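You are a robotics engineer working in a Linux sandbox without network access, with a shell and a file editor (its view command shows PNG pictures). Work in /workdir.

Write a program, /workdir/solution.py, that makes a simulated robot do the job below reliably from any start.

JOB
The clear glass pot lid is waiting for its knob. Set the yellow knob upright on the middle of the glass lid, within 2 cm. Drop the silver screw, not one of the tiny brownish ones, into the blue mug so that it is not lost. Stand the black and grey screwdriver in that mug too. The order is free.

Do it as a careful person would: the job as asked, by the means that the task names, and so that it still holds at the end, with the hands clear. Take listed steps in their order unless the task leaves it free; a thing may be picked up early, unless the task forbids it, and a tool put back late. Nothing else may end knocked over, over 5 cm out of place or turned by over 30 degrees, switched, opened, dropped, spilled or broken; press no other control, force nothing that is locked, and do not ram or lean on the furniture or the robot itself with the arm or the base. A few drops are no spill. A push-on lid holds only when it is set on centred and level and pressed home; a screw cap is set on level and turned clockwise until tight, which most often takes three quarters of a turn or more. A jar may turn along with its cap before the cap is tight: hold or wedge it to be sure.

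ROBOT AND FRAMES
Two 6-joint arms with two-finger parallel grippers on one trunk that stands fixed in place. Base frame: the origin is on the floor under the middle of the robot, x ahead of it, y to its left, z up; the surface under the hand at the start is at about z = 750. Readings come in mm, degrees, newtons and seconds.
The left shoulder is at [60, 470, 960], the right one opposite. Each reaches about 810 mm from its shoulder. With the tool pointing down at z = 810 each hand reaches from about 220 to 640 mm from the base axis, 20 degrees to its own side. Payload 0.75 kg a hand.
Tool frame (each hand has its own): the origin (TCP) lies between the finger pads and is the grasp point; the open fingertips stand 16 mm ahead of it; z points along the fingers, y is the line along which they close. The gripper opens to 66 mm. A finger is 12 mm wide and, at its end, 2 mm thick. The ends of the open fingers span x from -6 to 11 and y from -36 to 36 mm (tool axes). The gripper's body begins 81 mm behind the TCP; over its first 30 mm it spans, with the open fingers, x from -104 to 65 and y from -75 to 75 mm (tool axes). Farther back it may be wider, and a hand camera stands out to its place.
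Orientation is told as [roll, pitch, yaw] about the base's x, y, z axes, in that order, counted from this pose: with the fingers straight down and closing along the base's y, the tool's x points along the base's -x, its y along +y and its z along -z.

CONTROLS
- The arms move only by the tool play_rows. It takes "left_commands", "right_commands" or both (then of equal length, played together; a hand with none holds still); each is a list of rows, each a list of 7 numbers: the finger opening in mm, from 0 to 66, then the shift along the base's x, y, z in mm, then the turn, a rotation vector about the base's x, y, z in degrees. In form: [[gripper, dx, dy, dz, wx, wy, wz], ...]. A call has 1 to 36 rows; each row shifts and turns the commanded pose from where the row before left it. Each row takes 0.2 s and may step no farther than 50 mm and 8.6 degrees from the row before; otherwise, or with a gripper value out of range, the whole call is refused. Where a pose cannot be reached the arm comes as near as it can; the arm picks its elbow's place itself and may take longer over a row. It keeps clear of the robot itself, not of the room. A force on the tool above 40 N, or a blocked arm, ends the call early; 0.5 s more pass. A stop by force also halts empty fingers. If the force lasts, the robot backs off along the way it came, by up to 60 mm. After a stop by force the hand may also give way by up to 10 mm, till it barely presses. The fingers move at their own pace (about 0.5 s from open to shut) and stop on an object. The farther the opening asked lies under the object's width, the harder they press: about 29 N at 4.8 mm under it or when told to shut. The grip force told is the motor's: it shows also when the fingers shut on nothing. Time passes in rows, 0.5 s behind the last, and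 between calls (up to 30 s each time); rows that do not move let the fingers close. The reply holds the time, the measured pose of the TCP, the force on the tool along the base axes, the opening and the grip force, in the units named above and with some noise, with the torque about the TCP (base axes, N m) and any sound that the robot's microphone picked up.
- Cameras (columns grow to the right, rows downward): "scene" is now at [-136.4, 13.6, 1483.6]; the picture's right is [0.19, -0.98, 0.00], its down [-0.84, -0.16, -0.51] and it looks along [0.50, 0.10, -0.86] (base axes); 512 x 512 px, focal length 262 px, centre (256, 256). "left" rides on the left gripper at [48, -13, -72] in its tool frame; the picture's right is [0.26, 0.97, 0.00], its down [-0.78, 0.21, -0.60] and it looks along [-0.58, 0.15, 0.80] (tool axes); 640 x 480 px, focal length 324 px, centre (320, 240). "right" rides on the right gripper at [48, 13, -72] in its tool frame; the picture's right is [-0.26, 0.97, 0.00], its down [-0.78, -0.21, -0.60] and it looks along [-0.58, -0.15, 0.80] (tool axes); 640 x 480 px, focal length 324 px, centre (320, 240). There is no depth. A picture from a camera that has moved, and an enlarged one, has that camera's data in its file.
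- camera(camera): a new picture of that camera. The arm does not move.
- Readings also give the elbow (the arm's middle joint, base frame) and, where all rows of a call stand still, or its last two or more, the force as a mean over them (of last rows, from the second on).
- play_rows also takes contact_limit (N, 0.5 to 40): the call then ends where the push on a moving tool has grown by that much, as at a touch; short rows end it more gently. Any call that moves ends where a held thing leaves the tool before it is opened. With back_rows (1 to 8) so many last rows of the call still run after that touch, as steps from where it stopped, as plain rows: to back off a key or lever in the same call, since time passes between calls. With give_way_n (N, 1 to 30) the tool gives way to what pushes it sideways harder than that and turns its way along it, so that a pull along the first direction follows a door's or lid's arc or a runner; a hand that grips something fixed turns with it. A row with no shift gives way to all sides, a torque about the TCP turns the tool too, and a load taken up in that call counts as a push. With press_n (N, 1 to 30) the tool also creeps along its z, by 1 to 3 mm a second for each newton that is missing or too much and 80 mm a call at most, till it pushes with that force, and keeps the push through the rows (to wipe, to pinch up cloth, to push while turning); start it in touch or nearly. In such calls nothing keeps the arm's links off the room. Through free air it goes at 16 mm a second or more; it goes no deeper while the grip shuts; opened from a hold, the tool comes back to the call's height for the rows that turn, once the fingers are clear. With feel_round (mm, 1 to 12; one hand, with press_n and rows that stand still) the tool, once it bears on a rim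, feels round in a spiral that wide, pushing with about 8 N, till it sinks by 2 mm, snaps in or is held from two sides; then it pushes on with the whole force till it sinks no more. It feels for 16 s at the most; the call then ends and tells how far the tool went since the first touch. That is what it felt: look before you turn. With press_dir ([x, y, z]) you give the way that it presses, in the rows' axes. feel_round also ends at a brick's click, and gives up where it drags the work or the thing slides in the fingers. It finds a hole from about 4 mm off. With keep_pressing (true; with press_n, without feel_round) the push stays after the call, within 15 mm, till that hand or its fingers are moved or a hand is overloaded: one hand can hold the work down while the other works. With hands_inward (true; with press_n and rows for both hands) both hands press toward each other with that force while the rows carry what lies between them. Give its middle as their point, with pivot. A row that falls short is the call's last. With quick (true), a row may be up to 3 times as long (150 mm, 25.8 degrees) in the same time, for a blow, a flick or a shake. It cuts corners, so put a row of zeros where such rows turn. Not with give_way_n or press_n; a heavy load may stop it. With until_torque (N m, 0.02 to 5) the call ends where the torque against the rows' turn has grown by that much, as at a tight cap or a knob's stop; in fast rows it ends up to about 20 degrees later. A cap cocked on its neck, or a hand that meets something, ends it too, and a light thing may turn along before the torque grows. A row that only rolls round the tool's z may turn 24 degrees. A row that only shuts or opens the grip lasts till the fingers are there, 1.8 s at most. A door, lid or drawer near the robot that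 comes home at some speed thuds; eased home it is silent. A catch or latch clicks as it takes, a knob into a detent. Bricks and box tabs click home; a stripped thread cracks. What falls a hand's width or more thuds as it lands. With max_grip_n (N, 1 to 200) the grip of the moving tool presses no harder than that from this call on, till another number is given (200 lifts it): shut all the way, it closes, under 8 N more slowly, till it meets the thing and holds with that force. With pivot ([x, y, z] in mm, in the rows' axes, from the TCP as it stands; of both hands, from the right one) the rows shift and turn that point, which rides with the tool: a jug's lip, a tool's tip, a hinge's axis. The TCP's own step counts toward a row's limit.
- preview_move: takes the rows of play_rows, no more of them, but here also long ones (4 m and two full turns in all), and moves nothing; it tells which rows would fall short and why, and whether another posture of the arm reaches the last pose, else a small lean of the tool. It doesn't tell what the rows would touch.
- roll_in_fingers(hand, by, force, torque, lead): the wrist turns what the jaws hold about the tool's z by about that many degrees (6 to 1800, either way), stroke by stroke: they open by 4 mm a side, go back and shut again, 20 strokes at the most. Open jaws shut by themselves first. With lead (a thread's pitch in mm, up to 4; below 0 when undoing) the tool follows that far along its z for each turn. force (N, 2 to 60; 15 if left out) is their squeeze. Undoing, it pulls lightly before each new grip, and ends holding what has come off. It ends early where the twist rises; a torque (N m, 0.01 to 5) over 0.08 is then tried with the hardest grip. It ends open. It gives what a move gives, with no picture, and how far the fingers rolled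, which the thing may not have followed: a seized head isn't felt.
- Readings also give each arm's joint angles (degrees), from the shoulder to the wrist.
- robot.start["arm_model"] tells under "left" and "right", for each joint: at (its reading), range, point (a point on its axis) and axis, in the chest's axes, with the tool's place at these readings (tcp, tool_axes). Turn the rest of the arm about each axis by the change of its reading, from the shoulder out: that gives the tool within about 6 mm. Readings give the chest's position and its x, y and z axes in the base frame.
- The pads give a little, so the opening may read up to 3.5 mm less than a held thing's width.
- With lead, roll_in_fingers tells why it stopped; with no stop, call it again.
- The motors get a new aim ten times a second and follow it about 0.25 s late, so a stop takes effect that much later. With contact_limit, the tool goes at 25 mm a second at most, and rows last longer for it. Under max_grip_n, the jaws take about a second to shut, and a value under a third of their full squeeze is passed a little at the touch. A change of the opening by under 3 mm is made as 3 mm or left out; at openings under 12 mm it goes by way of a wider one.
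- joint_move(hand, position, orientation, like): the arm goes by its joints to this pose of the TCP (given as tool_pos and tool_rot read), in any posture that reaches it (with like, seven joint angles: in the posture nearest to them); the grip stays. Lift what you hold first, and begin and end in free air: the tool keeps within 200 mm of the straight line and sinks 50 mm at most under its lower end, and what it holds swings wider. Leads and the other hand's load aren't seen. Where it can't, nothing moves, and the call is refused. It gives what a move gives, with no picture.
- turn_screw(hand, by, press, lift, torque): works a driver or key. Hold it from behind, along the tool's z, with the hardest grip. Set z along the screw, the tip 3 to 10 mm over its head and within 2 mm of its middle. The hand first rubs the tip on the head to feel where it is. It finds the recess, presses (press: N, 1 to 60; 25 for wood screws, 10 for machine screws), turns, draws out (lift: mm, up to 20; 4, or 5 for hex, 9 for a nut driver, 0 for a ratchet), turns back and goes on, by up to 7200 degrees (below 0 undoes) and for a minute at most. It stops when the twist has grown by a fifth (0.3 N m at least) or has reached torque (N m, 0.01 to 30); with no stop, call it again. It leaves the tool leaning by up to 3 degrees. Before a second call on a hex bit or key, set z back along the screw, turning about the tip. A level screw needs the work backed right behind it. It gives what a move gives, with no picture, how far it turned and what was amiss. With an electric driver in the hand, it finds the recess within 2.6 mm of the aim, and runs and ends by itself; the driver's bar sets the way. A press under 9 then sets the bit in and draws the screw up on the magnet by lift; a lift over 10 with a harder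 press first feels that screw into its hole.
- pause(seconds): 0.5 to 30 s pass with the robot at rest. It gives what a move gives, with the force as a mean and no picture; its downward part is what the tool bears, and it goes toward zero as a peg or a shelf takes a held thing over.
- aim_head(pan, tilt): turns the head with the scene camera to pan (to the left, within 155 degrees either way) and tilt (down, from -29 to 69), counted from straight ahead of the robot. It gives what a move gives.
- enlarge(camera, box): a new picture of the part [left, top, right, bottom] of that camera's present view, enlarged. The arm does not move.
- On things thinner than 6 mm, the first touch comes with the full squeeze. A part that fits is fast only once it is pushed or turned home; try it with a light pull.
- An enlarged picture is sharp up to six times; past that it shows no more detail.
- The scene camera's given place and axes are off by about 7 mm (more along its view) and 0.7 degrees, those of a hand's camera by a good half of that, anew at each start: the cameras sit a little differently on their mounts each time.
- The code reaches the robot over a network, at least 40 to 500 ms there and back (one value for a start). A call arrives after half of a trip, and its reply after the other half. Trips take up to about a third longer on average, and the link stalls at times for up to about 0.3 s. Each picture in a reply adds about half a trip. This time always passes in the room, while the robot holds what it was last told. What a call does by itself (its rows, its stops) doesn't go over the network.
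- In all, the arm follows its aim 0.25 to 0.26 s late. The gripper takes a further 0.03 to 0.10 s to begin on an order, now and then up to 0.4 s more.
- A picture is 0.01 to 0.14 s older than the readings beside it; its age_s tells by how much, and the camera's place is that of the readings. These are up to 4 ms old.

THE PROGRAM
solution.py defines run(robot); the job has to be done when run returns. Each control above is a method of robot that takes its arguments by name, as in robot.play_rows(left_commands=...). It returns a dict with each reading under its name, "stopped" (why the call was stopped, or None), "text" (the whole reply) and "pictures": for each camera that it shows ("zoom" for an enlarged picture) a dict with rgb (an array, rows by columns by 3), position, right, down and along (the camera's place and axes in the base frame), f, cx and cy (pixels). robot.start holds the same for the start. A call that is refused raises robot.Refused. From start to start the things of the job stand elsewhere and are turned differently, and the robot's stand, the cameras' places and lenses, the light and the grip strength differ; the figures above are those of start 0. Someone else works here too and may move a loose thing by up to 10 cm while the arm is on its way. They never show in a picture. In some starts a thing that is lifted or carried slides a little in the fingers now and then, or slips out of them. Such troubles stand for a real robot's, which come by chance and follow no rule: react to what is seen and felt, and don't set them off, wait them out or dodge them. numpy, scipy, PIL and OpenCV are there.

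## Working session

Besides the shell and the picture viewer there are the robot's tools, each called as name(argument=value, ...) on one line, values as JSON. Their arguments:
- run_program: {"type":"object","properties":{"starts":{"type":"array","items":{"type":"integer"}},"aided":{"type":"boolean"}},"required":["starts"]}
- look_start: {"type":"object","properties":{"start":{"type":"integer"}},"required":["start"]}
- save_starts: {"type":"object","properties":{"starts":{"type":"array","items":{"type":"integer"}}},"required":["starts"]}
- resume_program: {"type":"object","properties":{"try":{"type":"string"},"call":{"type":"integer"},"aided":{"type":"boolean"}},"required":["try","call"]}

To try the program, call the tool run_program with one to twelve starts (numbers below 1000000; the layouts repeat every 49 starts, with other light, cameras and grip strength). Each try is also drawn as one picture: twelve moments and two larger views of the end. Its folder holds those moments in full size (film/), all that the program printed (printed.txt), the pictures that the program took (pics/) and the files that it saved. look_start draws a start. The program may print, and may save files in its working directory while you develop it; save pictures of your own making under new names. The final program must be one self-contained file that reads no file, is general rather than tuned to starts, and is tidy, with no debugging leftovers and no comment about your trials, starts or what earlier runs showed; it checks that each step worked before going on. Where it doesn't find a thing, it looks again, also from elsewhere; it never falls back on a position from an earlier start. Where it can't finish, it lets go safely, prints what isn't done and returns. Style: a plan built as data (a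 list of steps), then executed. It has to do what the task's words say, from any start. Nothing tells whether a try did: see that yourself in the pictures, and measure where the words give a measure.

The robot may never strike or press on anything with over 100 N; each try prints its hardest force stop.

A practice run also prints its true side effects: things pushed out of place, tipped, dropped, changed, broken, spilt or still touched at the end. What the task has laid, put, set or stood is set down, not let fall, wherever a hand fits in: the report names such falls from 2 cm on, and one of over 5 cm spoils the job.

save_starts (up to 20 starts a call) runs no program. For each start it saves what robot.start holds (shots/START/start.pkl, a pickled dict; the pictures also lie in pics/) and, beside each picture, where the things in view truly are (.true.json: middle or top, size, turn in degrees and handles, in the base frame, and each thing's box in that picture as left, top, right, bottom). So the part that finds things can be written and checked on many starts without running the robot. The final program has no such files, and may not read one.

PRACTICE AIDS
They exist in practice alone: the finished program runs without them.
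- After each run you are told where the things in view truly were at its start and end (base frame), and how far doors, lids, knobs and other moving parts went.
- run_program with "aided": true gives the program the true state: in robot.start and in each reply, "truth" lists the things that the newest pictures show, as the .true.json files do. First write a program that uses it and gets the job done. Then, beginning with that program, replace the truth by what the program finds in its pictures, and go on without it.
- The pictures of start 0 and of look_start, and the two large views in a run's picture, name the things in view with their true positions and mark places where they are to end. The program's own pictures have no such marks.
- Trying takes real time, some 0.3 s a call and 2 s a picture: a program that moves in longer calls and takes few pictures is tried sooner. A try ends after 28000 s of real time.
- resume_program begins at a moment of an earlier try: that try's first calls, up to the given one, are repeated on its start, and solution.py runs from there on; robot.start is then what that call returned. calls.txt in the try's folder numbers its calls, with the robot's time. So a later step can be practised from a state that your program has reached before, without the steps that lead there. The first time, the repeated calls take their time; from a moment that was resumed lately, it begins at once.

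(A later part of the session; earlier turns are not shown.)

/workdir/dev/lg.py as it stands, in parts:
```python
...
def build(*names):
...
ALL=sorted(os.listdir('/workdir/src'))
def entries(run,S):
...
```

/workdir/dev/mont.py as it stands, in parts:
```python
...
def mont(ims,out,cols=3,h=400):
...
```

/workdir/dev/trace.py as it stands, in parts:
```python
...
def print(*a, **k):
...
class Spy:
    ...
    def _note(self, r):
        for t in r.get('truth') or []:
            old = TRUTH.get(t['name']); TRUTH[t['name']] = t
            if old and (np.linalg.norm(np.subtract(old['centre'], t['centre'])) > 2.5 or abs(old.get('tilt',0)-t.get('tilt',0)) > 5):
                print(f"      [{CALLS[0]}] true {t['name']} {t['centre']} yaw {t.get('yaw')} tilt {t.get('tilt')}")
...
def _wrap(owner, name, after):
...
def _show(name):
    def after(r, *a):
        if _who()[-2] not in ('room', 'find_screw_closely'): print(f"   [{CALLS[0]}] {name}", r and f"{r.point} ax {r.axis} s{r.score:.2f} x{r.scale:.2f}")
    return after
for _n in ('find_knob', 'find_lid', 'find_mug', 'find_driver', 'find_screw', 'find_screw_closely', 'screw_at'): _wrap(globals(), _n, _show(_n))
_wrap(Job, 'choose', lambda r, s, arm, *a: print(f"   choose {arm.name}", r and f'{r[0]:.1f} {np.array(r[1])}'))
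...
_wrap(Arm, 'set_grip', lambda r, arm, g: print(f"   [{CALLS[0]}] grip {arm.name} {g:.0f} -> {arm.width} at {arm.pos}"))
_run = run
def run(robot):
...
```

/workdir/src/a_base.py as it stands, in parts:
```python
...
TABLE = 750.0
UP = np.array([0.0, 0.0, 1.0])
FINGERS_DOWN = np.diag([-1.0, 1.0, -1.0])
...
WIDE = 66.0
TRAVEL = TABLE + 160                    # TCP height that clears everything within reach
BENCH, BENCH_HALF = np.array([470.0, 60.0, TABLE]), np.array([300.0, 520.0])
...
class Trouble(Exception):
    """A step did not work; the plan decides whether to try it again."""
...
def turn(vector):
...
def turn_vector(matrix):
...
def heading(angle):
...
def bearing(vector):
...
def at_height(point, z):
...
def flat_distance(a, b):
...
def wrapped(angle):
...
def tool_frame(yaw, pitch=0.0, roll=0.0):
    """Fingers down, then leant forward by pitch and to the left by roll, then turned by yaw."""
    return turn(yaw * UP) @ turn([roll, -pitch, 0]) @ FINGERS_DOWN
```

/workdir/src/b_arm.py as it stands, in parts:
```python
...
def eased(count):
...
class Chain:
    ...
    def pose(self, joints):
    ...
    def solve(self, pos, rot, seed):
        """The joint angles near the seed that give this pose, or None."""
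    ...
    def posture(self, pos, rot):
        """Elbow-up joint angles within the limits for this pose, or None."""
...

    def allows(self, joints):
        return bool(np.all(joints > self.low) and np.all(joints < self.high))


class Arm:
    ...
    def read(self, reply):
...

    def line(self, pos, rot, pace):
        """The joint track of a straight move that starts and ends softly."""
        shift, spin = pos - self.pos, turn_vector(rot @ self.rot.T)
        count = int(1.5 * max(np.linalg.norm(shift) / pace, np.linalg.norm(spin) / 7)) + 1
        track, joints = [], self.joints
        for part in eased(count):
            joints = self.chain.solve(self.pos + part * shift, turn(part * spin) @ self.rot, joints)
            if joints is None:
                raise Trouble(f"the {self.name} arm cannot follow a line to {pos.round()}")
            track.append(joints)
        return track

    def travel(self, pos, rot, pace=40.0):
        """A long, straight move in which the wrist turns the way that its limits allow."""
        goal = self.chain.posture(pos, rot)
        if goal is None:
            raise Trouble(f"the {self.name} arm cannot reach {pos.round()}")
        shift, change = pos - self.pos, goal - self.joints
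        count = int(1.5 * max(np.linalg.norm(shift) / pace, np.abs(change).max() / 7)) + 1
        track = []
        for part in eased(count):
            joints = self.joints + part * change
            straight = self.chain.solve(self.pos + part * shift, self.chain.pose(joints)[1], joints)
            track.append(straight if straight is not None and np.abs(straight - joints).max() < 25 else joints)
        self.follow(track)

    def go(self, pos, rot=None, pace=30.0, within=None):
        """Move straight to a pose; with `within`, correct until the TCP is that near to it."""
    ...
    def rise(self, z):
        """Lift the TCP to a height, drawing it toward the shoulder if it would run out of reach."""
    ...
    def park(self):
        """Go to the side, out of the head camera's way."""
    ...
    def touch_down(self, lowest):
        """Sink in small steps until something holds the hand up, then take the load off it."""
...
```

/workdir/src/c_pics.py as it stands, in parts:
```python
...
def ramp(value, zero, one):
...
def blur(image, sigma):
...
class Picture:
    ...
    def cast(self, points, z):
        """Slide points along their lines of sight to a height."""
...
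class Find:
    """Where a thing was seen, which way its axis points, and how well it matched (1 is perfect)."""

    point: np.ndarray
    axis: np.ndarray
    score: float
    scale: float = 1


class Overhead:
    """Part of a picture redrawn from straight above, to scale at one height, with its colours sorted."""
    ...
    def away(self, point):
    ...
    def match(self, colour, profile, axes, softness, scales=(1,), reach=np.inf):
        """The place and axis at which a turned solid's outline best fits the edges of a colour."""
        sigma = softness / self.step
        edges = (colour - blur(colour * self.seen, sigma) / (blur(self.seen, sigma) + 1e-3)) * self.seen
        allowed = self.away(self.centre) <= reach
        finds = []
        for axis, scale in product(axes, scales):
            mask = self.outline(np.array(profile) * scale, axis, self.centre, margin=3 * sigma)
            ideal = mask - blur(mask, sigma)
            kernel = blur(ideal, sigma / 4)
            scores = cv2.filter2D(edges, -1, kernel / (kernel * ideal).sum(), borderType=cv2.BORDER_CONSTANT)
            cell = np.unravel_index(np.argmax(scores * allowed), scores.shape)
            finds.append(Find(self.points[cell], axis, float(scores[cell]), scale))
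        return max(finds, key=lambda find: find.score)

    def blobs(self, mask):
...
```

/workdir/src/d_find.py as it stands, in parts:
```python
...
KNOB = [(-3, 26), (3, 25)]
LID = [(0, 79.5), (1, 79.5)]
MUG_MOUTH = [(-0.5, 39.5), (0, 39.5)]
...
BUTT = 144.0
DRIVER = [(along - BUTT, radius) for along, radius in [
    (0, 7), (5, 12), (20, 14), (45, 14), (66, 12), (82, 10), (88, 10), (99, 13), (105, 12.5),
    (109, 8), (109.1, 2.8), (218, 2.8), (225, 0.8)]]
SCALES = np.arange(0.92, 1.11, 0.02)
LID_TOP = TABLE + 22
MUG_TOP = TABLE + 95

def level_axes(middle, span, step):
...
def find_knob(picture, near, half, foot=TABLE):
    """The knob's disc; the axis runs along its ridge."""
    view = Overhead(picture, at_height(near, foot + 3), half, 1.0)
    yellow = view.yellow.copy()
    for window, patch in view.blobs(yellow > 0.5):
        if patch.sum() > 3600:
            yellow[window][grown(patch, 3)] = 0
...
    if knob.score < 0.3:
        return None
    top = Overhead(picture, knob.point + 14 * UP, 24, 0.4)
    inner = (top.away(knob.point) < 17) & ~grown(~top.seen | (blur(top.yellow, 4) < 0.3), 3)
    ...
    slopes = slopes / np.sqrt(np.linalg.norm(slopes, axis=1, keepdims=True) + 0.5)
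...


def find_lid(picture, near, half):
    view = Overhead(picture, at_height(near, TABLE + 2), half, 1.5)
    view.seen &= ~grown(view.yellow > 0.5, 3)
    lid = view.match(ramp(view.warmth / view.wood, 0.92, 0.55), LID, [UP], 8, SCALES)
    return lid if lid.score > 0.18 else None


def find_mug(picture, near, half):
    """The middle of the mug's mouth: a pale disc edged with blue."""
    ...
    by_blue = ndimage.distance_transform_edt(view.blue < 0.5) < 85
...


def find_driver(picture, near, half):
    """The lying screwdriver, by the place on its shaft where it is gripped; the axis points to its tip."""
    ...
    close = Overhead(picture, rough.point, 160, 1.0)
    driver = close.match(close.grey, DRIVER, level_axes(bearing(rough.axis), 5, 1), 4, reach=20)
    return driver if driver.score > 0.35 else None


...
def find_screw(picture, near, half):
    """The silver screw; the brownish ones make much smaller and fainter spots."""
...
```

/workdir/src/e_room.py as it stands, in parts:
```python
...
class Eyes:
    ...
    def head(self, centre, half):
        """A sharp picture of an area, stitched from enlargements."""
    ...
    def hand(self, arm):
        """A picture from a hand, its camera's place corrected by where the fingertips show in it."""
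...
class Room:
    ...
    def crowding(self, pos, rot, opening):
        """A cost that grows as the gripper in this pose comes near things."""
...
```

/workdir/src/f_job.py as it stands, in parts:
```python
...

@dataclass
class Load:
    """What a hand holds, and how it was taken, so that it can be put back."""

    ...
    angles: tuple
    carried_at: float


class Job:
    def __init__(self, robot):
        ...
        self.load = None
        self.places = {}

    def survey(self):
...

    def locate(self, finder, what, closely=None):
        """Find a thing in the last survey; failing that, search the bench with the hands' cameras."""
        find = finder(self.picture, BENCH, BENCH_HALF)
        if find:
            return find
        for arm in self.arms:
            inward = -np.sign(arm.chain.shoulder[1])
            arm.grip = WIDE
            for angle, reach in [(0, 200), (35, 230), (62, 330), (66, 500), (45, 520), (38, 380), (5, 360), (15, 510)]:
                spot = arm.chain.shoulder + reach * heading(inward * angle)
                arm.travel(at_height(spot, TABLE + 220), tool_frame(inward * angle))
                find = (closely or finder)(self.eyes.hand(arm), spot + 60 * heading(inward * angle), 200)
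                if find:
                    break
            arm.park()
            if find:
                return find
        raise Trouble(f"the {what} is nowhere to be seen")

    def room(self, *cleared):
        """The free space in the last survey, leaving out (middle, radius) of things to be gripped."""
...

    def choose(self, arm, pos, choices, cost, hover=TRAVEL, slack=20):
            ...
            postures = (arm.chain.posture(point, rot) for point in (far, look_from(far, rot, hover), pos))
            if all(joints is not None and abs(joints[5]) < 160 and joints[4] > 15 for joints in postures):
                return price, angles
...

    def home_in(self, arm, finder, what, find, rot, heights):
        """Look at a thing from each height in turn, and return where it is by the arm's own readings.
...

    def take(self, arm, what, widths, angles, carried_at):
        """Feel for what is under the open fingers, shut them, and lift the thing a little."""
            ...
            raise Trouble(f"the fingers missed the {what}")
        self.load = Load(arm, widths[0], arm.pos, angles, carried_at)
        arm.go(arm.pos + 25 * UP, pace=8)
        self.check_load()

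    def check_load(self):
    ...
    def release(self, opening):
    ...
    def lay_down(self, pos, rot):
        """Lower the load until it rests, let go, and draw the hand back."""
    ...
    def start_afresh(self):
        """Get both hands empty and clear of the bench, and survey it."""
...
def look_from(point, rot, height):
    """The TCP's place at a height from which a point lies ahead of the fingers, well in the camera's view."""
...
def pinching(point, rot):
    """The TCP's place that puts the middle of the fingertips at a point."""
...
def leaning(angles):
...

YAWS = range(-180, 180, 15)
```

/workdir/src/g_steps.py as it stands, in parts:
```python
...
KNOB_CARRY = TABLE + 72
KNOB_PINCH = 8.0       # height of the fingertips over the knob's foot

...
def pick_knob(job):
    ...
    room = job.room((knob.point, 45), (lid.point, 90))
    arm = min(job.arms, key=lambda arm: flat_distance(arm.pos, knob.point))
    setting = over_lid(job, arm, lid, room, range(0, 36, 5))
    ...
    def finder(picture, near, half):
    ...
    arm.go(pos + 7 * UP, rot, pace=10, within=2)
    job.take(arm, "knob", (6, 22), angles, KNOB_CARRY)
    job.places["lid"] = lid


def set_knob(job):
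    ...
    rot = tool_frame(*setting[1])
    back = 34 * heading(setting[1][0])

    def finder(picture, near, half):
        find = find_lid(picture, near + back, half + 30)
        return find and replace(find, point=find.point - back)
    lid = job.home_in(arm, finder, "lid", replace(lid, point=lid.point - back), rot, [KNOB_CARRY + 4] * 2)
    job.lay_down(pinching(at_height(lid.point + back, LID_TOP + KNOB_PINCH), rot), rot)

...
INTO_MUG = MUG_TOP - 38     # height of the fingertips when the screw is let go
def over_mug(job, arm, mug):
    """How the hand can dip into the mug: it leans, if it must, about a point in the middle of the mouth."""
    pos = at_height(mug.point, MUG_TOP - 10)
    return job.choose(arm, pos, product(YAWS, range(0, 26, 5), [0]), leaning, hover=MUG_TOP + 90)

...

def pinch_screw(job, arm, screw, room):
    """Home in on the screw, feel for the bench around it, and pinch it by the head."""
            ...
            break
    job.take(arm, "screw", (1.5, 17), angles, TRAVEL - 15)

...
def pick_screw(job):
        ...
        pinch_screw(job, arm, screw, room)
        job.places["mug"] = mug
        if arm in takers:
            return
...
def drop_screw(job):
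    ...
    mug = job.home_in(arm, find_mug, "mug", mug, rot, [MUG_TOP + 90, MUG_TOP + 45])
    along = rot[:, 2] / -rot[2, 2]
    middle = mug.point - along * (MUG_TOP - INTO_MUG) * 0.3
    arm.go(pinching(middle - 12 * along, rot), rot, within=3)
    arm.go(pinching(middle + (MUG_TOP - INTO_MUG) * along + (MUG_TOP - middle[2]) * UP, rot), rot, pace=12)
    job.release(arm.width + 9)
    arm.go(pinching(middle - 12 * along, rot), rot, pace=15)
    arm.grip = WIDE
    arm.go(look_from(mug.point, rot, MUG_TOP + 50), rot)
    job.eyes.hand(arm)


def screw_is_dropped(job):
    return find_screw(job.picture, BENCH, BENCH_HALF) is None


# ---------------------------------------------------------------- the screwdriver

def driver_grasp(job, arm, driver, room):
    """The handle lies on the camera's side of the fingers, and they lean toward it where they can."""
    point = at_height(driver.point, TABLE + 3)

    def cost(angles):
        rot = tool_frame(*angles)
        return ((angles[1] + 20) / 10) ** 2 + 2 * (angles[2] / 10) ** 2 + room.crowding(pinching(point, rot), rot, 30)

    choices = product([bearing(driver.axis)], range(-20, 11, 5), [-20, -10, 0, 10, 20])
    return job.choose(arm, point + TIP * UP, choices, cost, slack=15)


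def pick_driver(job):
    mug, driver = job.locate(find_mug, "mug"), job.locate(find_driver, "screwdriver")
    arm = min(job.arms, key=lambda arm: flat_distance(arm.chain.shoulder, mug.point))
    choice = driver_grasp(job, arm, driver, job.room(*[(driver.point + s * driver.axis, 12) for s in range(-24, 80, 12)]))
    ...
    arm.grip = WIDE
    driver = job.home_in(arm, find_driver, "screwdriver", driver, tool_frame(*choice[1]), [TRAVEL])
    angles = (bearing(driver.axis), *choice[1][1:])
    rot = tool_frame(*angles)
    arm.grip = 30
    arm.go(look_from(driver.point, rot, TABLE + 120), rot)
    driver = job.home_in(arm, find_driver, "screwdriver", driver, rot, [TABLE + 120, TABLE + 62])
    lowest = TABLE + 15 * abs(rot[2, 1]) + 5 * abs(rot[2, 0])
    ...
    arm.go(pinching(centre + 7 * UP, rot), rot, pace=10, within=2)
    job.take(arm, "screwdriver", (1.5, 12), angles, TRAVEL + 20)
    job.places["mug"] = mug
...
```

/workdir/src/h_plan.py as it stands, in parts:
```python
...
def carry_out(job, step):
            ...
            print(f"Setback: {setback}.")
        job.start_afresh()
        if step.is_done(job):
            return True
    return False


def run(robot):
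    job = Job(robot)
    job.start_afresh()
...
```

View /workdir/view/a.png

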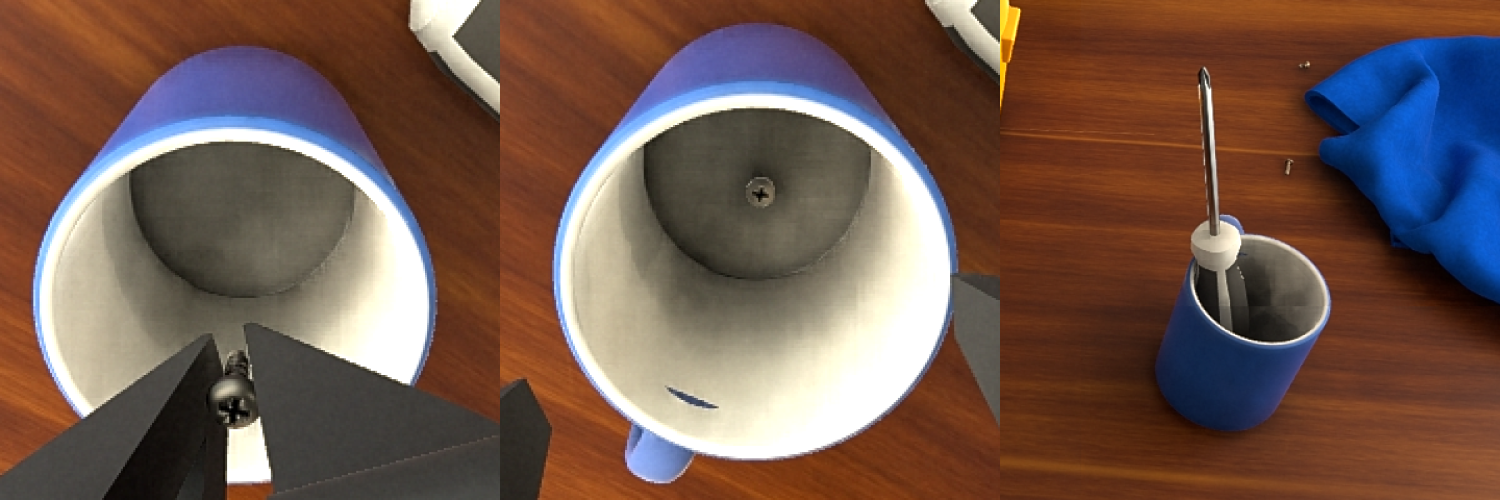

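```bash
cd /workdir && python3 - <<'E'
import sys; sys.path.insert(0,'/workdir/dev')
from lg import *
S=build(*ALL)
ims=[]
for c,who,P,A,T in entries('015_start0',S):
    if c in(33,35):
        v=S.Overhead(P,[425,192,752],120,.7); f=S.ramp(v.warmth/v.wood,.92,.55)
        print(v.wood)
        ims+=[np.uint8(v.rgb[...,::-1]), cv2.applyColorMap(np.uint8(255*np.clip(v.warmth/v.wood/1.3,0,1)*v.seen),cv2.COLORMAP_TURBO),cv2.cvtColor(np.uint8(255*(f*v.seen+.4*~v.seen)),cv2.COLOR_GRAY2BGR)]
mont(ims,'view/a.png',6,280)
E
```

```text
0.48398420214653015
0.47768181562423706
```

View /workdir/view/a.png

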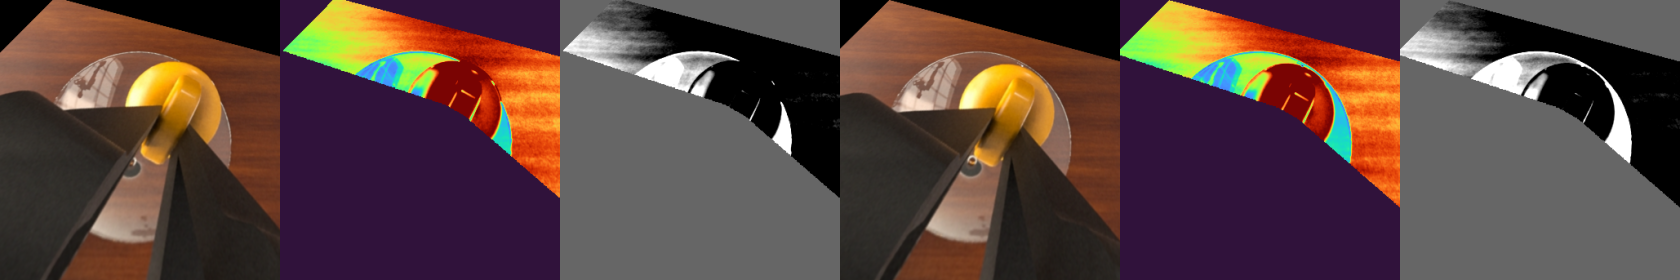

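```bash
cd /workdir && python3 - <<'E'
s=open('src/a_base.py').read()
s=s.replace("return turn(yaw * UP) @ turn([roll, -pitch, 0]) @ FINGERS_DOWN","return Rotation.from_euler(\"ZXY\", [yaw, roll, -pitch], degrees=True).as_matrix() @ FINGERS_DOWN")
open('src/a_base.py','w').write(s)

s=open('src/b_arm.py').read()
a=s.index("    def line(self"); b=s.index("    def travel")
s=s[:a]+'''    def line(self, pos, rot, pace):
        track = self.chain.line(self.joints, pos, rot, pace)
        if track is None:
            raise Trouble(f"the {self.name} arm cannot follow a line to {pos.round()}")
        return track

'''+s[b:]
s=s.replace('''    def allows(self''','''    def line(self, joints, pos, rot, pace):
        """The joint track of a straight move that starts and ends softly, or None."""
        start, start_rot = self.pose(joints)
        shift, spin = pos - start, turn_vector(rot @ start_rot.T)
        track = []
        for part in eased(int(1.5 * max(np.linalg.norm(shift) / pace, np.linalg.norm(spin) / 7)) + 1):
            joints = self.solve(start + part * shift, turn(part * spin) @ start_rot, joints)
            if joints is None:
                return None
            track.append(joints)
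        return track

    def allows(self''')
open('src/b_arm.py','w').write(s)

s=open('src/c_pics.py').read()
s=s.replace('''    """Where a thing was seen, which way its axis points, and how well it matched (1 is perfect)."""''','''    """Where a thing was seen, which way its axis points, how well it matched (1 is perfect), and
    what share of its outline was in view."""''').replace("    scale: float = 1\n","    in_view: float = 1.0\n\n    def if_fits(self, fit, in_view):\n        \"\"\"Itself, if enough of the outline was in view and that part matched well; else None.\"\"\"\n        return self if self.in_view >= in_view and self.score >= fit * self.in_view else None\n")
s=s.replace('''            finds.append(Find(self.points[cell], axis, float(scores[cell]), scale))
        return max(finds, key=lambda find: find.score)
''','''            finds.append((scores[cell], cell, axis, kernel * ideal))
        score, cell, axis, weights = max(finds, key=lambda find: find[0])
        in_view = cv2.filter2D(np.float32(self.seen), -1, weights / weights.sum(), borderType=cv2.BORDER_CONSTANT)
        return Find(self.points[cell], axis, float(score), float(in_view[cell]))
''')
open('src/c_pics.py','w').write(s)

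s=open('src/d_find.py').read()
s=s.replace('''    knob = view.match(yellow, KNOB, [UP], 5, SCALES)
    if knob.score < 0.3:''','''    knob = view.match(yellow, KNOB, [UP], 5, SCALES).if_fits(0.55, 0.3)
    if not knob:''')
s=s.replace('''def find_lid(picture, near, half):''','''def find_lid(picture, near, half, scales=SCALES):''').replace('''    lid = view.match(ramp(view.warmth / view.wood, 0.92, 0.55), LID, [UP], 8, SCALES)
    return lid if lid.score > 0.18 else None''','''    return view.match(ramp(view.warmth / view.wood, 0.92, 0.55), LID, [UP], 8, scales).if_fits(0.5, 0.18)''')
s=s.replace('''    mug = view.match(view.grey * by_blue, MUG_MOUTH, [UP], 6, SCALES)
    return mug if mug.score > 0.28 else None''','''    return view.match(view.grey * by_blue, MUG_MOUTH, [UP], 6, SCALES).if_fits(0.55, 0.3)''')
s=s.replace('''    driver = close.match(close.grey, DRIVER, level_axes(bearing(rough.axis), 5, 1), 4, reach=20)
    return driver if driver.score > 0.35 else None
''','''    return close.match(close.grey, DRIVER, level_axes(bearing(rough.axis), 5, 1), 4, reach=20).if_fits(0.55, 0.4)


def find_held_driver(picture, grip, axis, hinge):
    """The screwdriver in the fingers, which may have let it swing about the line along which they close."""
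    view = Overhead(picture, grip, 260, 1.5)
    axes = [turn(hinge * angle) @ axis for angle in range(-24, 49, 2)]
    return view.match(view.grey, DRIVER, axes, 5, reach=45).if_fits(0.3, 0.5)


def find_standing_driver(picture, mug):
    """The screwdriver's collar and shaft, sticking out of the mug."""
    view = Overhead(picture, at_height(mug.point, MUG_FLOOR + BUTT - 4), 220, 1.5)
    axes = [UP] + [turn(tilt * axis) @ UP for tilt in range(6, 31, 4) for axis in level_axes(0, 180, 240 / tilt)]
    driver = view.match(view.grey, DRIVER[6:], axes, 5, reach=65)
    return driver.if_fits(0.3, 0.5) if flat_distance(driver.point - BUTT * driver.axis, mug.point) < 50 else None


def speck_in_mug(picture, mug):
    """How strongly the most marked speck stands out from the mug's plain floor."""
    view = Overhead(picture, at_height(mug.point, MUG_FLOOR + 4), 50, 0.5)
    through_mouth = np.linalg.norm((picture.cast(view.points, MUG_TOP) - mug.point)[..., :2], axis=-1) < 32
    floor = view.seen & through_mouth & (view.away(mug.point) < 40)
    slopes = np.gradient(blur(np.log(view.rgb.mean(-1) + 8), 1.2))
    xx, xy, yy = (blur(a * b, 4) for a, b in [slopes[:1] * 2, slopes, slopes[1:] * 2])
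    weaker_way = (xx + yy) / 2 - np.hypot((xx - yy) / 2, xy)
    return float(np.sqrt(weaker_way[floor].max(initial=0)) / view.step)
''')
s=s.replace("MUG_TOP = TABLE + 95","MUG_TOP, MUG_FLOOR = TABLE + 95, TABLE + 6")
open('src/d_find.py','w').write(s)

s=open('src/f_job.py').read()
a=s.index("    def locate"); b=s.index("    def room")
s=s[:a]+'''    def locate(self, finder, what, closely=None):
        """Find a thing in the last survey; failing that, search the bench with the hands' cameras.

        A small thing has a finder of its own for that, and is sought from lower down."""
        find = finder(self.picture, BENCH, BENCH_HALF)
        for arm in self.arms:
            for angle, reach in SEARCH:
                if find:
                    break
                yaw, arm.grip = -angle * np.sign(arm.chain.shoulder[1]), WIDE
                spot = at_height(arm.chain.shoulder + reach * heading(yaw), TABLE + (165 if closely else 270))
                rot = tool_frame(yaw, 0 if reach < 450 else 15)
                arm.travel(spot, rot)
                find = (closely or finder)(self.eyes.hand(arm), spot + 80 * heading(yaw), 200)
            arm.park()
        if not find:
            raise Trouble(f"the {what} is nowhere to be seen")
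        return find

'''+s[b:]
s=s.replace('''YAWS = range(-180, 180, 15)
''','')
s=s.replace('''@dataclass
class Load:''','''YAWS = range(-180, 180, 15)
# Where a hand searches from: degrees from straight ahead toward the middle, and distance from its shoulder.
SEARCH = [(0, 190), (40, 220), (62, 340), (68, 470), (50, 540), (48, 430), (30, 340), (0, 330), (8, 470), (30, 510)]


@dataclass
class Load:''')
s=s.replace("abs(joints[5]) < 160","abs(joints[5]) < 166")
s=s.replace('''    carried_at: float
''','''    carried_at: float
    target: Find = None
    offset: np.ndarray = None
''').replace("        self.places = {}\n","        self.screw_in_mug = False\n")
s=s.replace('''    """What a hand holds, and how it was taken, so that it can be put back."""''','''    """What a hand holds: where and how it was taken, where it is to go, and its place in tool axes."""''')
s=s.replace('''    def take(self, arm, what, widths, angles, carried_at):''','''    def take(self, arm, what, find, target, widths, angles, carried_at):''')
s=s.replace("        self.load = Load(arm, widths[0], arm.pos, angles, carried_at)\n","        offset = (find.point - arm.pos) @ arm.rot * [1, 0, 1]\n        self.load = Load(arm, widths[0], arm.pos, angles, carried_at, target, offset)\n")
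s=s.replace("    target: Find = None\n    offset: np.ndarray = None\n","    target: Find\n    offset: np.ndarray\n")
open('src/f_job.py','w').write(s)

s=open('src/g_steps.py').read()
s=s.replace('''job.take(arm, "knob", (6, 22), angles, KNOB_CARRY)
    job.places["lid"] = lid
''','''job.take(arm, "knob", replace(knob, point=at_height(knob.point, foot)), lid, (6, 22), angles, KNOB_CARRY)
''').replace('job.places["lid"]','job.load.target').replace('''        job.places["mug"] = mug
''','').replace('''    job.places["mug"] = mug
''','').replace('job.places["mug"]','job.load.target')
s=s.replace("back = 34 * heading","back = 20 * heading").replace("find_lid(picture, near + back, half + 30)","find_lid(picture, near + back, half + 30, (1.0, 1.02))")
s=s.replace("job.lay_down(pinching(at_height(lid.point + back, LID_TOP + KNOB_PINCH), rot), rot)","job.lay_down(at_height(lid.point + back, LID_TOP) - rot @ job.load.offset, rot)")
s=s.replace("KNOB_PINCH = 8.0 ","KNOB_PINCH = 7.0 ")
s=s.replace("def pinch_screw(job, arm, screw, room):","def pinch_screw(job, arm, screw, mug, room):").replace("pinch_screw(job, arm, screw, room)","pinch_screw(job, arm, screw, mug, room)").replace('job.take(arm, "screw", (1.5, 17)','job.take(arm, "screw", screw, mug, (1.5, 17)')
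s=s.replace('''    """How the hand can dip into the mug: it leans, if it must, about a point in the middle of the mouth."""''','''    """How the hand can dip into the mug. It leans, so that the screw lands on its side."""''').replace("product(YAWS, range(0, 26, 5), [0]), leaning, hover=MUG_TOP + 90","product(YAWS, [14, 20, 26], [0]), leaning, hover=MUG_TOP + 90")
a=s.index("    along = rot[:, 2] / -rot[2, 2]"); b=s.index("# ---------------------------------------------------------------- the screwdriver")
s=s[:a]+'''    along = rot[:, 2] / -rot[2, 2]
    outside = pinching(mug.point - 16 * along, rot)
    arm.go(outside, rot, within=3)
    arm.go(pinching(mug.point + (MUG_TOP - INTO_MUG) * along, rot), rot, pace=12)
    job.release(arm.width + 9)
    arm.go(outside, rot, pace=15)


def screw_is_dropped(job):
    """True once the screw is gone from the bench and shows on the mug's floor."""
    if not job.screw_in_mug and not find_screw(job.picture, BENCH, BENCH_HALF):
        mug = job.locate(find_mug, "mug")
        arm = job.nearest_arm(mug.point)
        arm.grip = WIDE
        for yaw, pitch in [(0, 0), (70, 0), (-70, 0)]:
            rot = tool_frame(bearing(mug.point - arm.chain.shoulder) + yaw, pitch)
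            for lean in range(0, 31, 10):
                rot = turn(lean * heading(bearing(mug.point - arm.chain.shoulder) - 90)) @ tool_frame(bearing(mug.point - arm.chain.shoulder) + yaw)
                pos = at_height(mug.point - rot @ [22, 0, -72], MUG_TOP + 45)
                if arm.chain.posture(pos, rot) is not None:
                    break
            arm.travel(pos, rot)
            picture = job.eyes.hand(arm)
            mug = find_mug(picture, mug.point, 100) or mug
            print("   speck", speck_in_mug(picture, mug))
        job.screw_in_mug = True
        arm.park()
    return job.screw_in_mug


'''+s[b:]
s=s.replace("    arm = min(job.arms, key=lambda arm: flat_distance(arm.pos, knob.point))","    arm = job.nearest_arm(lid.point)").replace("    arm = min(job.arms, key=lambda arm: flat_distance(arm.chain.shoulder, mug.point))","    arm = job.nearest_arm(mug.point)")
s=s.replace('''        return ((angles[1] + 20) / 10) ** 2 + 2 * (angles[2] / 10) ** 2 + room.crowding(pinching(point, rot), rot, 30)

    choices = product([bearing(driver.axis)], range(-20, 11, 5), [-20, -10, 0, 10, 20])''','''        askew = (angles[0] - bearing(driver.axis)) / 4
        return leaning(np.add(angles, [0, 20, 0])) + askew ** 2 + room.crowding(pinching(point, rot), rot, 30)

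    choices = product(bearing(driver.axis) + np.array([-14, 0, 14]), range(-20, 1, 5), range(-30, 31, 10))''')
s=s.replace('''    driver = job.home_in(arm, find_driver, "screwdriver", driver, tool_frame(*choice[1]), [TRAVEL])
    angles = (bearing(driver.axis), *choice[1][1:])
''','''    surveyed = driver
    driver = job.home_in(arm, find_driver, "screwdriver", driver, tool_frame(*choice[1]), [TRAVEL])
    turned = wrapped(bearing(driver.axis) - bearing(surveyed.axis))
    if abs(turned) > 20:
        raise Trouble("the screwdriver has been turned")
    angles = np.add(choice[1], [turned, 0, 0])
''').replace("    arm.go(look_from(driver.point, rot, TABLE + 120), rot)\n","")
a=s.index('    job.take(arm, "screwdriver"')
s=s[:a]+'''    job.take(arm, "screwdriver", driver, mug, (1.5, 12), angles, TRAVEL + 20)


def upright_frame(job, arm, hover):
    """The hand's frame that holds the screwdriver handle down, leaning a little away from the hand.

    The hand comes from the side: that keeps its wrist from straightening and the head camera's view free."""
    azimuth, view = bearing(hover - arm.chain.shoulder), bearing(hover - job.picture.position)
    options = []
    for yaw in azimuth + np.arange(-60, 61, 10):
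        rot = tool_frame(yaw, 90 - DRIVER_LEAN + job.load.angles[1])
        track = [arm.joints]
        for pos in (hover, at_height(hover, MUG_FLOOR + BUTT), hover - 80 * rot[:, 2]):
            leg = track and arm.chain.line(track[-1], pos, rot, 30)
            track = leg and track + leg
        if track and all(arm.chain.allows(joints) or joints[2] <= arm.joints[2] for joints in track):
            straightest = min(abs(joints[4]) for joints in track)
            cost = 8 * ramp(straightest, 35, 10) ** 2 + ((abs(wrapped(yaw - view)) - 80) / 25) ** 2
            options.append((cost + ((yaw - azimuth) / 60) ** 2, yaw, rot))
    if not options:
        raise Trouble("the hand cannot turn the screwdriver upright over the mug")
    return min(options)[1:]


def stand_driver(job):
    arm, mug, load = job.load.arm, job.load.target, job.load
    axis = tool_frame(*load.angles).T @ heading(load.angles[0])
    arm.rise(load.carried_at)
    hover = at_height(mug.point, MUG_TOP + BUTT + 28)
    yaw, rot = upright_frame(job, arm, hover)
    wanted = turn(DRIVER_LEAN * heading(yaw + 90)) @ UP
    arm.go(hover - rot @ load.offset + BUTT * at_height(wanted, 0), rot, pace=22)
    for _ in range(6):
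        job.check_load()
        picture = job.eyes.head(mug.point + 75 * UP, 90)
        driver = find_held_driver(picture, arm.pos + arm.rot @ load.offset, arm.rot @ axis, arm.rot[:, 1])
        mug = find_mug(picture, mug.point, 150)
        if not driver or not mug:
            raise Trouble("the screwdriver and the mug are not both in view")
        butt = driver.point - BUTT * driver.axis
        miss = at_height(mug.point - 4 * heading(yaw), MUG_TOP + 28) - butt
        swing = np.degrees(np.cross(driver.axis, wanted) @ rot[:, 1])
        if flat_distance(miss, [0, 0]) < 5 and abs(swing) < 9:
            break
        righting = turn(swing * (abs(swing) >= 9) * rot[:, 1])
        held, rot = arm.pos - butt, righting @ rot
        arm.go(butt + miss + righting @ held, rot, within=2.5)
    else:
        raise Trouble("the screwdriver would not line up with the mug")
    resting = arm.pos + (MUG_FLOOR - butt[2]) * UP + at_height(miss, 0)
    arm.go(at_height(resting, arm.pos[2] - 45), rot, pace=10)
    arm.go(resting + 24 * UP, rot, pace=12, within=3)
    job.check_load()
    if not arm.touch_down(resting[2] - 24):
        raise Trouble("the screwdriver did not reach the mug's floor")
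    job.release(36)
    arm.go(arm.pos - 60 * rot[:, 2], pace=10)
    arm.go(at_height(arm.pos - 30 * rot[:, 2], TABLE + 280))


def driver_stands(job):
    mug = find_mug(job.picture, BENCH, BENCH_HALF)
    return bool(mug and find_standing_driver(job.picture, mug))
'''
s=s.replace('''def driver_grasp(''','''DRIVER_LEAN = 8.0


def driver_grasp(''').replace("the screwdriver\n\n\nDRIVER_LEAN","the screwdriver\n\nDRIVER_LEAN")
open('src/g_steps.py','w').write(s)

s=open('src/f_job.py').read()
s=s.replace('''    def room(self''','''    def nearest_arm(self, point):
        return min(self.arms, key=lambda arm: flat_distance(arm.chain.shoulder, point))

    def room(self''')
open('src/f_job.py','w').write(s)

s=open('src/h_plan.py').read()
s=s.replace('''        job.start_afresh()
        if step.is_done(job):
            return True
''','''        job.start_afresh()
        try:
            if step.is_done(job):
                return True
        except job.setbacks as setback:
            print(f"Setback: {setback}.")
            job.start_afresh()
''')
open('src/h_plan.py','w').write(s)
s=open('dev/trace.py').read()
s=s.replace("x{r.scale:.2f}","v{r.in_view:.2f}").replace("'screw_at')","'screw_at', 'find_held_driver', 'find_standing_driver')").replace("            if old and (","            if old and t['name'] != 'tiny screw' and (")
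s=s.replace("_run = run","_wrap(globals(), 'upright_frame', lambda r, job, arm, h: print(f'   upright yaw {r[0]:.0f} az {bearing(h - arm.chain.shoulder):.0f}'))\n_run = run")
open('dev/trace.py','w').write(s)
E
./mk.sh dev/trace.py; python3 - <<'E'
import sys; sys.path.insert(0,'/workdir/dev')
from lg import *
S=build(*ALL)
for c,who,P,A,T in entries('015_start0',S):
    if c==142:
        m=S.find_mug(P,S.BENCH,S.BENCH_HALF); print(m,S.find_standing_driver(P,m),S.find_driver(P,S.BENCH,S.BENCH_HALF))
    if c==96: m=S.find_mug(P,S.BENCH,S.BENCH_HALF); print(S.find_standing_driver(P,m),S.find_driver(P,S.BENCH,S.BENCH_HALF))
    if c in(80,82,88): m=S.find_mug(P,A[1],140); print(m,S.speck_in_mug(P,m))
    if c in(33,35): print(S.find_lid(P,A[1],170,(1,1.02)))
    if c in(98,104): print(S.find_driver(P,A[1],70))
E
python3 dev/montage.py 2>/dev/null | awk '/^[0-9]/{printf "\n%s:",$1} /lid knob|glass lid|silver screw|mug|cross-head/{ if(match($0,/\(\[[^]]*\]/)){s=substr($0,RSTART+2,RLENGTH-3); gsub(/\.0/,"",s); split(s,a,", "); printf " %s,%s",a[1],a[2]} }'
```

```text
1202 solution.py
Find(point=array([428. , 190.3, 752. ]), axis=array([0., 0., 1.]), score=0.19363032281398773, in_view=0.2541007399559021)
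Find(point=array([427.6, 190.9, 752. ]), axis=array([0., 0., 1.]), score=0.2594500482082367, in_view=0.3408372700214386)
Find(point=array([ 370.1, -229.3,  845. ]), axis=array([0., 0., 1.]), score=0.5109047889709473, in_view=0.6573038697242737) 0.0389200896024704
Find(point=array([ 372.9, -228. ,  845. ]), axis=array([0., 0., 1.]), score=0.4094657897949219, in_view=0.5084506273269653) 0.036858830600976944
Find(point=array([ 371.1, -228.7,  845. ]), axis=array([0., 0., 1.]), score=0.7443884611129761, in_view=0.9539287686347961) 0.18627122044563293
None Find(point=array([293., -70., 762.]), axis=array([-0.01745241,  0.9998477 ,  0.        ]), score=0.8185872435569763, in_view=1.0)
Find(point=array([300.9, -85.5, 762. ]), axis=array([0.0348995 , 0.99939083, 0.        ]), score=0.6160988807678223, in_view=0.6647303104400635)
Find(point=array([303.3, -83.3, 762. ]), axis=array([0.05233596, 0.99862953, 0.        ]), score=0.6118789911270142, in_view=0.6660622358322144)
Find(point=array([ 365., -220.,  845.]), axis=array([0., 0., 1.]), score=0.7348117232322693, in_view=1.0) Find(point=array([ 395. , -185.5,  896. ]), axis=array([0.20252761, 0.31513912, 0.92718385]), score=0.6741098165512085, in_view=1.0000001192092896) None

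0: 293,435 431,197 352,-23 389,-221 300,-102
1: 455,317 584,181 357,197 410,-108 300,-102
2: 332,211 587,182 318,146 439,-190 350,-102
3: 421,326 634,225 418,159 575,-176 400,-102
4: 292,302 628,244 376,186 456,-180 350,-102
5: 462,374 433,156 375,-17 448,-236 350,-152
6: 414,359 571,204 510,-158 400,-152
7: 364,306 557,274 428,74 460,-58 350,-52
8: 416,455 561,265 348,248 469,-165 350,-52
9: 367,259 530,268 495,-212 350,-102
10: 378,448 593,226 467,63 552,-212 350,-102
11: 300,351 556,269 473,151 544,-213 350,-102
12: 278,237 541,224 404,12 469,-196 350,-102
13: 216,297 508,198 260,118 445,-178 300,-102
14: 217,359 518,210 392,150 443,-189 300,-102
15: 235,397 561,244 407,-17 463,-188 300,-102
16: 289,471 428,295 378,171 479,-122 350,-52
17: 308,375 683,260 478,106 558,-168 400,-52
18: 349,200 534,212 425,47 426,-195 300,-102
19: 391,382 612,138 407,114 462,-227 350,-152
20: 380,315 528,125 397,-82 460,-158 350,-152
21: 327,269 536,204 350,101 448,-169 350,-102
22: 434,387 490,232 361,162 442,-228 350,-102
23: 375,182 551,217 412,47 460,-108 350,-102
24: 416,330 465,181 348,101 509,-181 350,-102
25: 349,198 588,213 544,-233 400,-152
26: 466,413 580,229 504,39 484,-190 400,-102
27: 345,368 370,214 388,-23 460,-108 350,-102
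28: 230,403 507,231 300,126 499,-185 300,-102
29: 474,378 622,163 497,74 571,-238 400,-152
30: 376,353 589,210 443,181 585,-227 400,-152
31: 307,434 544,200 341,137 511,-224 350,-102
32: 337,410 450,230 592,-198 400,-102
33: 391,470 570,230 417,-7 543,-183 350,-102
34: 327,445 497,233 387,170 509,-152 350,-52
```

run_program(starts=[8,17,20,14], aided=true)

```text
start 8: the program ran to its end; ended at 285 s after 196 calls; force stops 0; side effects: none; picture: runs/016_start8/film.png
truly, at the start (base frame, mm): lid knob middle [416.0, 455.0, 762.0], turned -48.0 degrees; glass lid middle [561.0, 265.0, 761.0], turned -125.0 degrees; silver screw middle [348.0, 248.0, 757.0], turned 57.0 degrees; mug middle [469.0, -165.0, 797.0], turned 149.0 degrees; cross-head screwdriver middle [350.0, -52.0, 762.0], turned 0.0 degrees; round base cover middle [641.0, 42.0, 848.0], turned -90.0 degrees; electric pot middle [610.0, 41.0, 802.0], turned -90.0 degrees; pot switch middle [670.0, 123.0, 826.0], turned to -12.0 degrees (shut -12.0, open 12.0)
truly, at the end (base frame, mm): lid knob middle [564.0, 263.0, 783.0], turned -18.0 degrees; glass lid middle [561.0, 265.0, 761.0], turned -125.0 degrees; silver screw middle [494.0, -185.0, 760.0], turned -174.0 degrees; mug middle [469.0, -165.0, 797.0], turned 149.0 degrees; cross-head screwdriver middle [495.0, -146.0, 867.0], turned -27.0 degrees; power bank middle [516.0, 630.0, 762.0], turned -85.0 degrees; microfibre cloth middle [596.0, -380.0, 772.0], its own corners [[626.0, -292.0, 753.0], [708.0, -460.0, 757.0], [566.0, -460.0, 759.0], [538.0, -300.0, 753.0]], 38% lying open; click pen middle [622.0, 530.0, 758.0], turned -104.0 degrees
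truly, parts that move: pot switch turns from -12 (shut) to 12 (open) degrees: -12 at the start, -12 to -12 on the way, -12 at the end; pen button slides from 0 (shut) to 5 (open) mm: -0 at the start, -0 to -0 on the way, -0 at the end; cook lever slides from 0 (shut) to 12 (open) mm: -0 at the start, -0 to -0 on the way, -0 at the end; power bank button slides from 0 (shut) to 1 (open) mm: -0 at the start, -0 to -0 on the way, -0 at the end; lid latch turns from 0 (shut) to 60 (open) degrees: -0 at the start, -0 to -0 on the way, -0 at the end; rice cooker lid turns from 0 (shut) to 93 (open) degrees: -0 at the start, -0 to -0 on the way, -0 at the end
Setback: the knob is not where it was.
Done: the knob is on the middle of the lid
Done: the silver screw is in the mug
Done: the screwdriver stands in the mug
END {'lid knob': ([564.0, 263.0, 783.0], 0), 'glass lid': ([561.0, 265.0, 761.0], 0), 'silver screw': ([494.0, -185.0, 760.0], 79), 'mug': ([469.0, -165.0, 797.0], 0), 'cross-head screwdriver': ([495.0, -146.0, 867.0], 163)}

start 17: the program ran to its end; ended at 249 s after 169 calls; force stops 0; side effects: none; picture: runs/016_start17/film.png
truly, at the start (base frame, mm): lid knob middle [308.0, 375.0, 762.0], turned -10.0 degrees; glass lid middle [683.0, 260.0, 761.0], turned -91.0 degrees; silver screw middle [478.0, 106.0, 757.0], turned -96.0 degrees; mug middle [558.0, -168.0, 797.0], turned -75.0 degrees; cross-head screwdriver middle [400.0, -52.0, 762.0], turned 0.0 degrees; round base cover middle [691.0, 42.0, 848.0], turned -90.0 degrees; electric pot middle [660.0, 41.0, 802.0], turned -90.0 degrees
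truly, at the end (base frame, mm): lid knob middle [308.0, 375.0, 762.0], turned -10.0 degrees; glass lid middle [683.0, 260.0, 761.0], turned -91.0 degrees; silver screw middle [577.0, -138.0, 760.0], turned 173.0 degrees; mug middle [558.0, -168.0, 797.0], turned -75.0 degrees; cross-head screwdriver middle [548.0, -154.0, 869.0], turned -33.0 degrees; power bank middle [566.0, 629.0, 762.0], turned -85.0 degrees
truly, parts that move: pot switch turns from -12 (shut) to 12 (open) degrees: -12 at the start, -12 to -12 on the way, -12 at the end; lid latch turns from 0 (shut) to 60 (open) degrees: -0 at the start, -0 to -0 on the way, -0 at the end; rice cooker lid turns from 0 (shut) to 93 (open) degrees: -0 at the start, -0 to -0 on the way, -0 at the end; cook lever slides from 0 (shut) to 12 (open) mm: -0 at the start, -0 to -0 on the way, -0 at the end
Setback: the knob is out of reach.
Setback: the knob is out of reach.
Setback: the knob is out of reach.
NOT done: the knob is on the middle of the lid
Done: the silver screw is in the mug
Done: the screwdriver stands in the mug
END {'lid knob': ([308.0, 375.0, 762.0], 0), 'glass lid': ([683.0, 260.0, 761.0], 0), 'silver screw': ([577.0, -138.0, 760.0], 79), 'mug': ([558.0, -168.0, 797.0], 0), 'cross-head screwdriver': ([548.0, -154.0, 869.0], 180)}

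start 20: the program ran to its end; ended at 319 s after 213 calls; force stops 0; side effects: none; picture: runs/016_start20/film.png
truly, at the start (base frame, mm): lid knob middle [380.0, 315.0, 762.0], turned 164.0 degrees; glass lid middle [528.0, 125.0, 761.0], turned -179.0 degrees; silver screw middle [397.0, -82.0, 757.0], turned -99.0 degrees; mug middle [460.0, -158.0, 797.0], turned -90.0 degrees; cross-head screwdriver middle [350.0, -152.0, 762.0], turned 0.0 degrees; round base cover middle [641.0, -58.0, 848.0], turned -90.0 degrees; pot switch middle [670.0, 23.0, 826.0], turned to -12.0 degrees (shut -12.0, open 12.0); electric pot middle [610.0, -59.0, 802.0], turned -90.0 degrees
truly, at the end (base frame, mm): lid knob middle [529.0, 122.0, 783.0], turned 148.0 degrees; glass lid middle [528.0, 125.0, 761.0], turned -179.0 degrees; mug middle [460.0, -157.0, 797.0], turned -92.0 degrees; cross-head screwdriver middle [431.0, -130.0, 866.0], turned -25.0 degrees; power bank middle [516.0, 530.0, 762.0], turned -85.0 degrees; microfibre cloth middle [596.0, -480.0, 772.0], its own corners [[626.0, -392.0, 753.0], [708.0, -560.0, 757.0], [566.0, -560.0, 759.0], [538.0, -400.0, 753.0]], 38% lying open; click pen middle [622.0, 430.0, 758.0], turned -104.0 degrees
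truly, parts that move: pot switch turns from -12 (shut) to 12 (open) degrees: -12 at the start, -12 to -12 on the way, -12 at the end; power bank button slides from 0 (shut) to 1 (open) mm: -0 at the start, -0 to -0 on the way, -0 at the end; cook lever slides from 0 (shut) to 12 (open) mm: -0 at the start, -0 to -0 on the way, -0 at the end; lid latch turns from 0 (shut) to 60 (open) degrees: -0 at the start, -0 to -0 on the way, -0 at the end; pen button slides from 0 (shut) to 5 (open) mm: -0 at the start, -0 to -0 on the way, -0 at the end; rice cooker lid turns from 0 (shut) to 93 (open) degrees: -0 at the start, -0 to -0 on the way, -0 at the end
Done: the knob is on the middle of the lid
Done: the silver screw is in the mug
Setback: the screwdriver is nowhere to be seen.
Setback: the screwdriver is not where it was.
NOT done: the screwdriver stands in the mug
END {'lid knob': ([529.0, 122.0, 783.0], 0), 'glass lid': ([528.0, 125.0, 761.0], 0), 'silver screw': ([473.0, -139.0, 760.0], 79), 'mug': ([460.0, -157.0, 797.0], 0), 'cross-head screwdriver': ([431.0, -130.0, 866.0], 157)}

start 14: the program ran to its end; ended at 314 s after 200 calls; force stops 2, the hardest at 40 N; side effects: none; picture: runs/016_start14/film.png
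truly, at the start (base frame, mm): lid knob middle [217.0, 359.0, 762.0], turned -51.0 degrees; glass lid middle [518.0, 210.0, 761.0], turned 160.0 degrees; silver screw middle [392.0, 150.0, 757.0], turned -14.0 degrees; mug middle [443.0, -189.0, 797.0], turned 25.0 degrees; cross-head screwdriver middle [300.0, -102.0, 762.0], turned 0.0 degrees; round base cover middle [591.0, -8.0, 848.0], turned -90.0 degrees; electric pot middle [560.0, -9.0, 802.0], turned -90.0 degrees; pot switch middle [620.0, 73.0, 826.0], turned to -12.0 degrees (shut -12.0, open 12.0)
truly, at the end (base frame, mm): lid knob middle [217.0, 359.0, 762.0], turned -51.0 degrees; glass lid middle [518.0, 210.0, 761.0], turned 160.0 degrees; silver screw middle [392.0, 150.0, 757.0], turned -14.0 degrees; mug middle [443.0, -189.0, 797.0], turned 25.0 degrees; cross-head screwdriver middle [439.0, -169.0, 867.0], turned -10.0 degrees; power bank middle [466.0, 579.0, 762.0], turned -85.0 degrees; microfibre cloth middle [546.0, -430.0, 772.0], its own corners [[576.0, -342.0, 753.0], [658.0, -510.0, 757.0], [516.0, -511.0, 759.0], [488.0, -350.0, 753.0]], 38% lying open; click pen middle [572.0, 480.0, 758.0], turned -104.0 degrees
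truly, parts that move: pot switch turns from -12 (shut) to 12 (open) degrees: -12 at the start, -12 to -12 on the way, -12 at the end; pen button slides from 0 (shut) to 5 (open) mm: -0 at the start, -0 to -0 on the way, -0 at the end; power bank button slides from 0 (shut) to 1 (open) mm: -0 at the start, -0 to -0 on the way, -0 at the end; cook lever slides from 0 (shut) to 12 (open) mm: -0 at the start, -0 to -0 on the way, -0 at the end; lid latch turns from 0 (shut) to 60 (open) degrees: -0 at the start, -0 to -0 on the way, -0 at the end
Setback: the fingers missed the knob.
Setback: the fingers missed the knob.
Setback: the fingers missed the knob.
NOT done: the knob is on the middle of the lid
Setback: the screw is not where it was.
Setback: the left arm was stopped: stopped in row 2 (left hand): the force on the tool passed its limit at 40 N (the readings are from after the stop); the commanded pose is now the measured one.
Setback: the screw is not where it was.
NOT done: the silver screw is in the mug
Done: the screwdriver stands in the mug
END {'lid knob': ([217.0, 359.0, 762.0], 0), 'glass lid': ([518.0, 210.0, 761.0], 0), 'silver screw': ([392.0, 150.0, 757.0], 0), 'mug': ([443.0, -189.0, 797.0], 0), 'cross-head screwdriver': ([439.0, -169.0, 867.0], 162)}
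```

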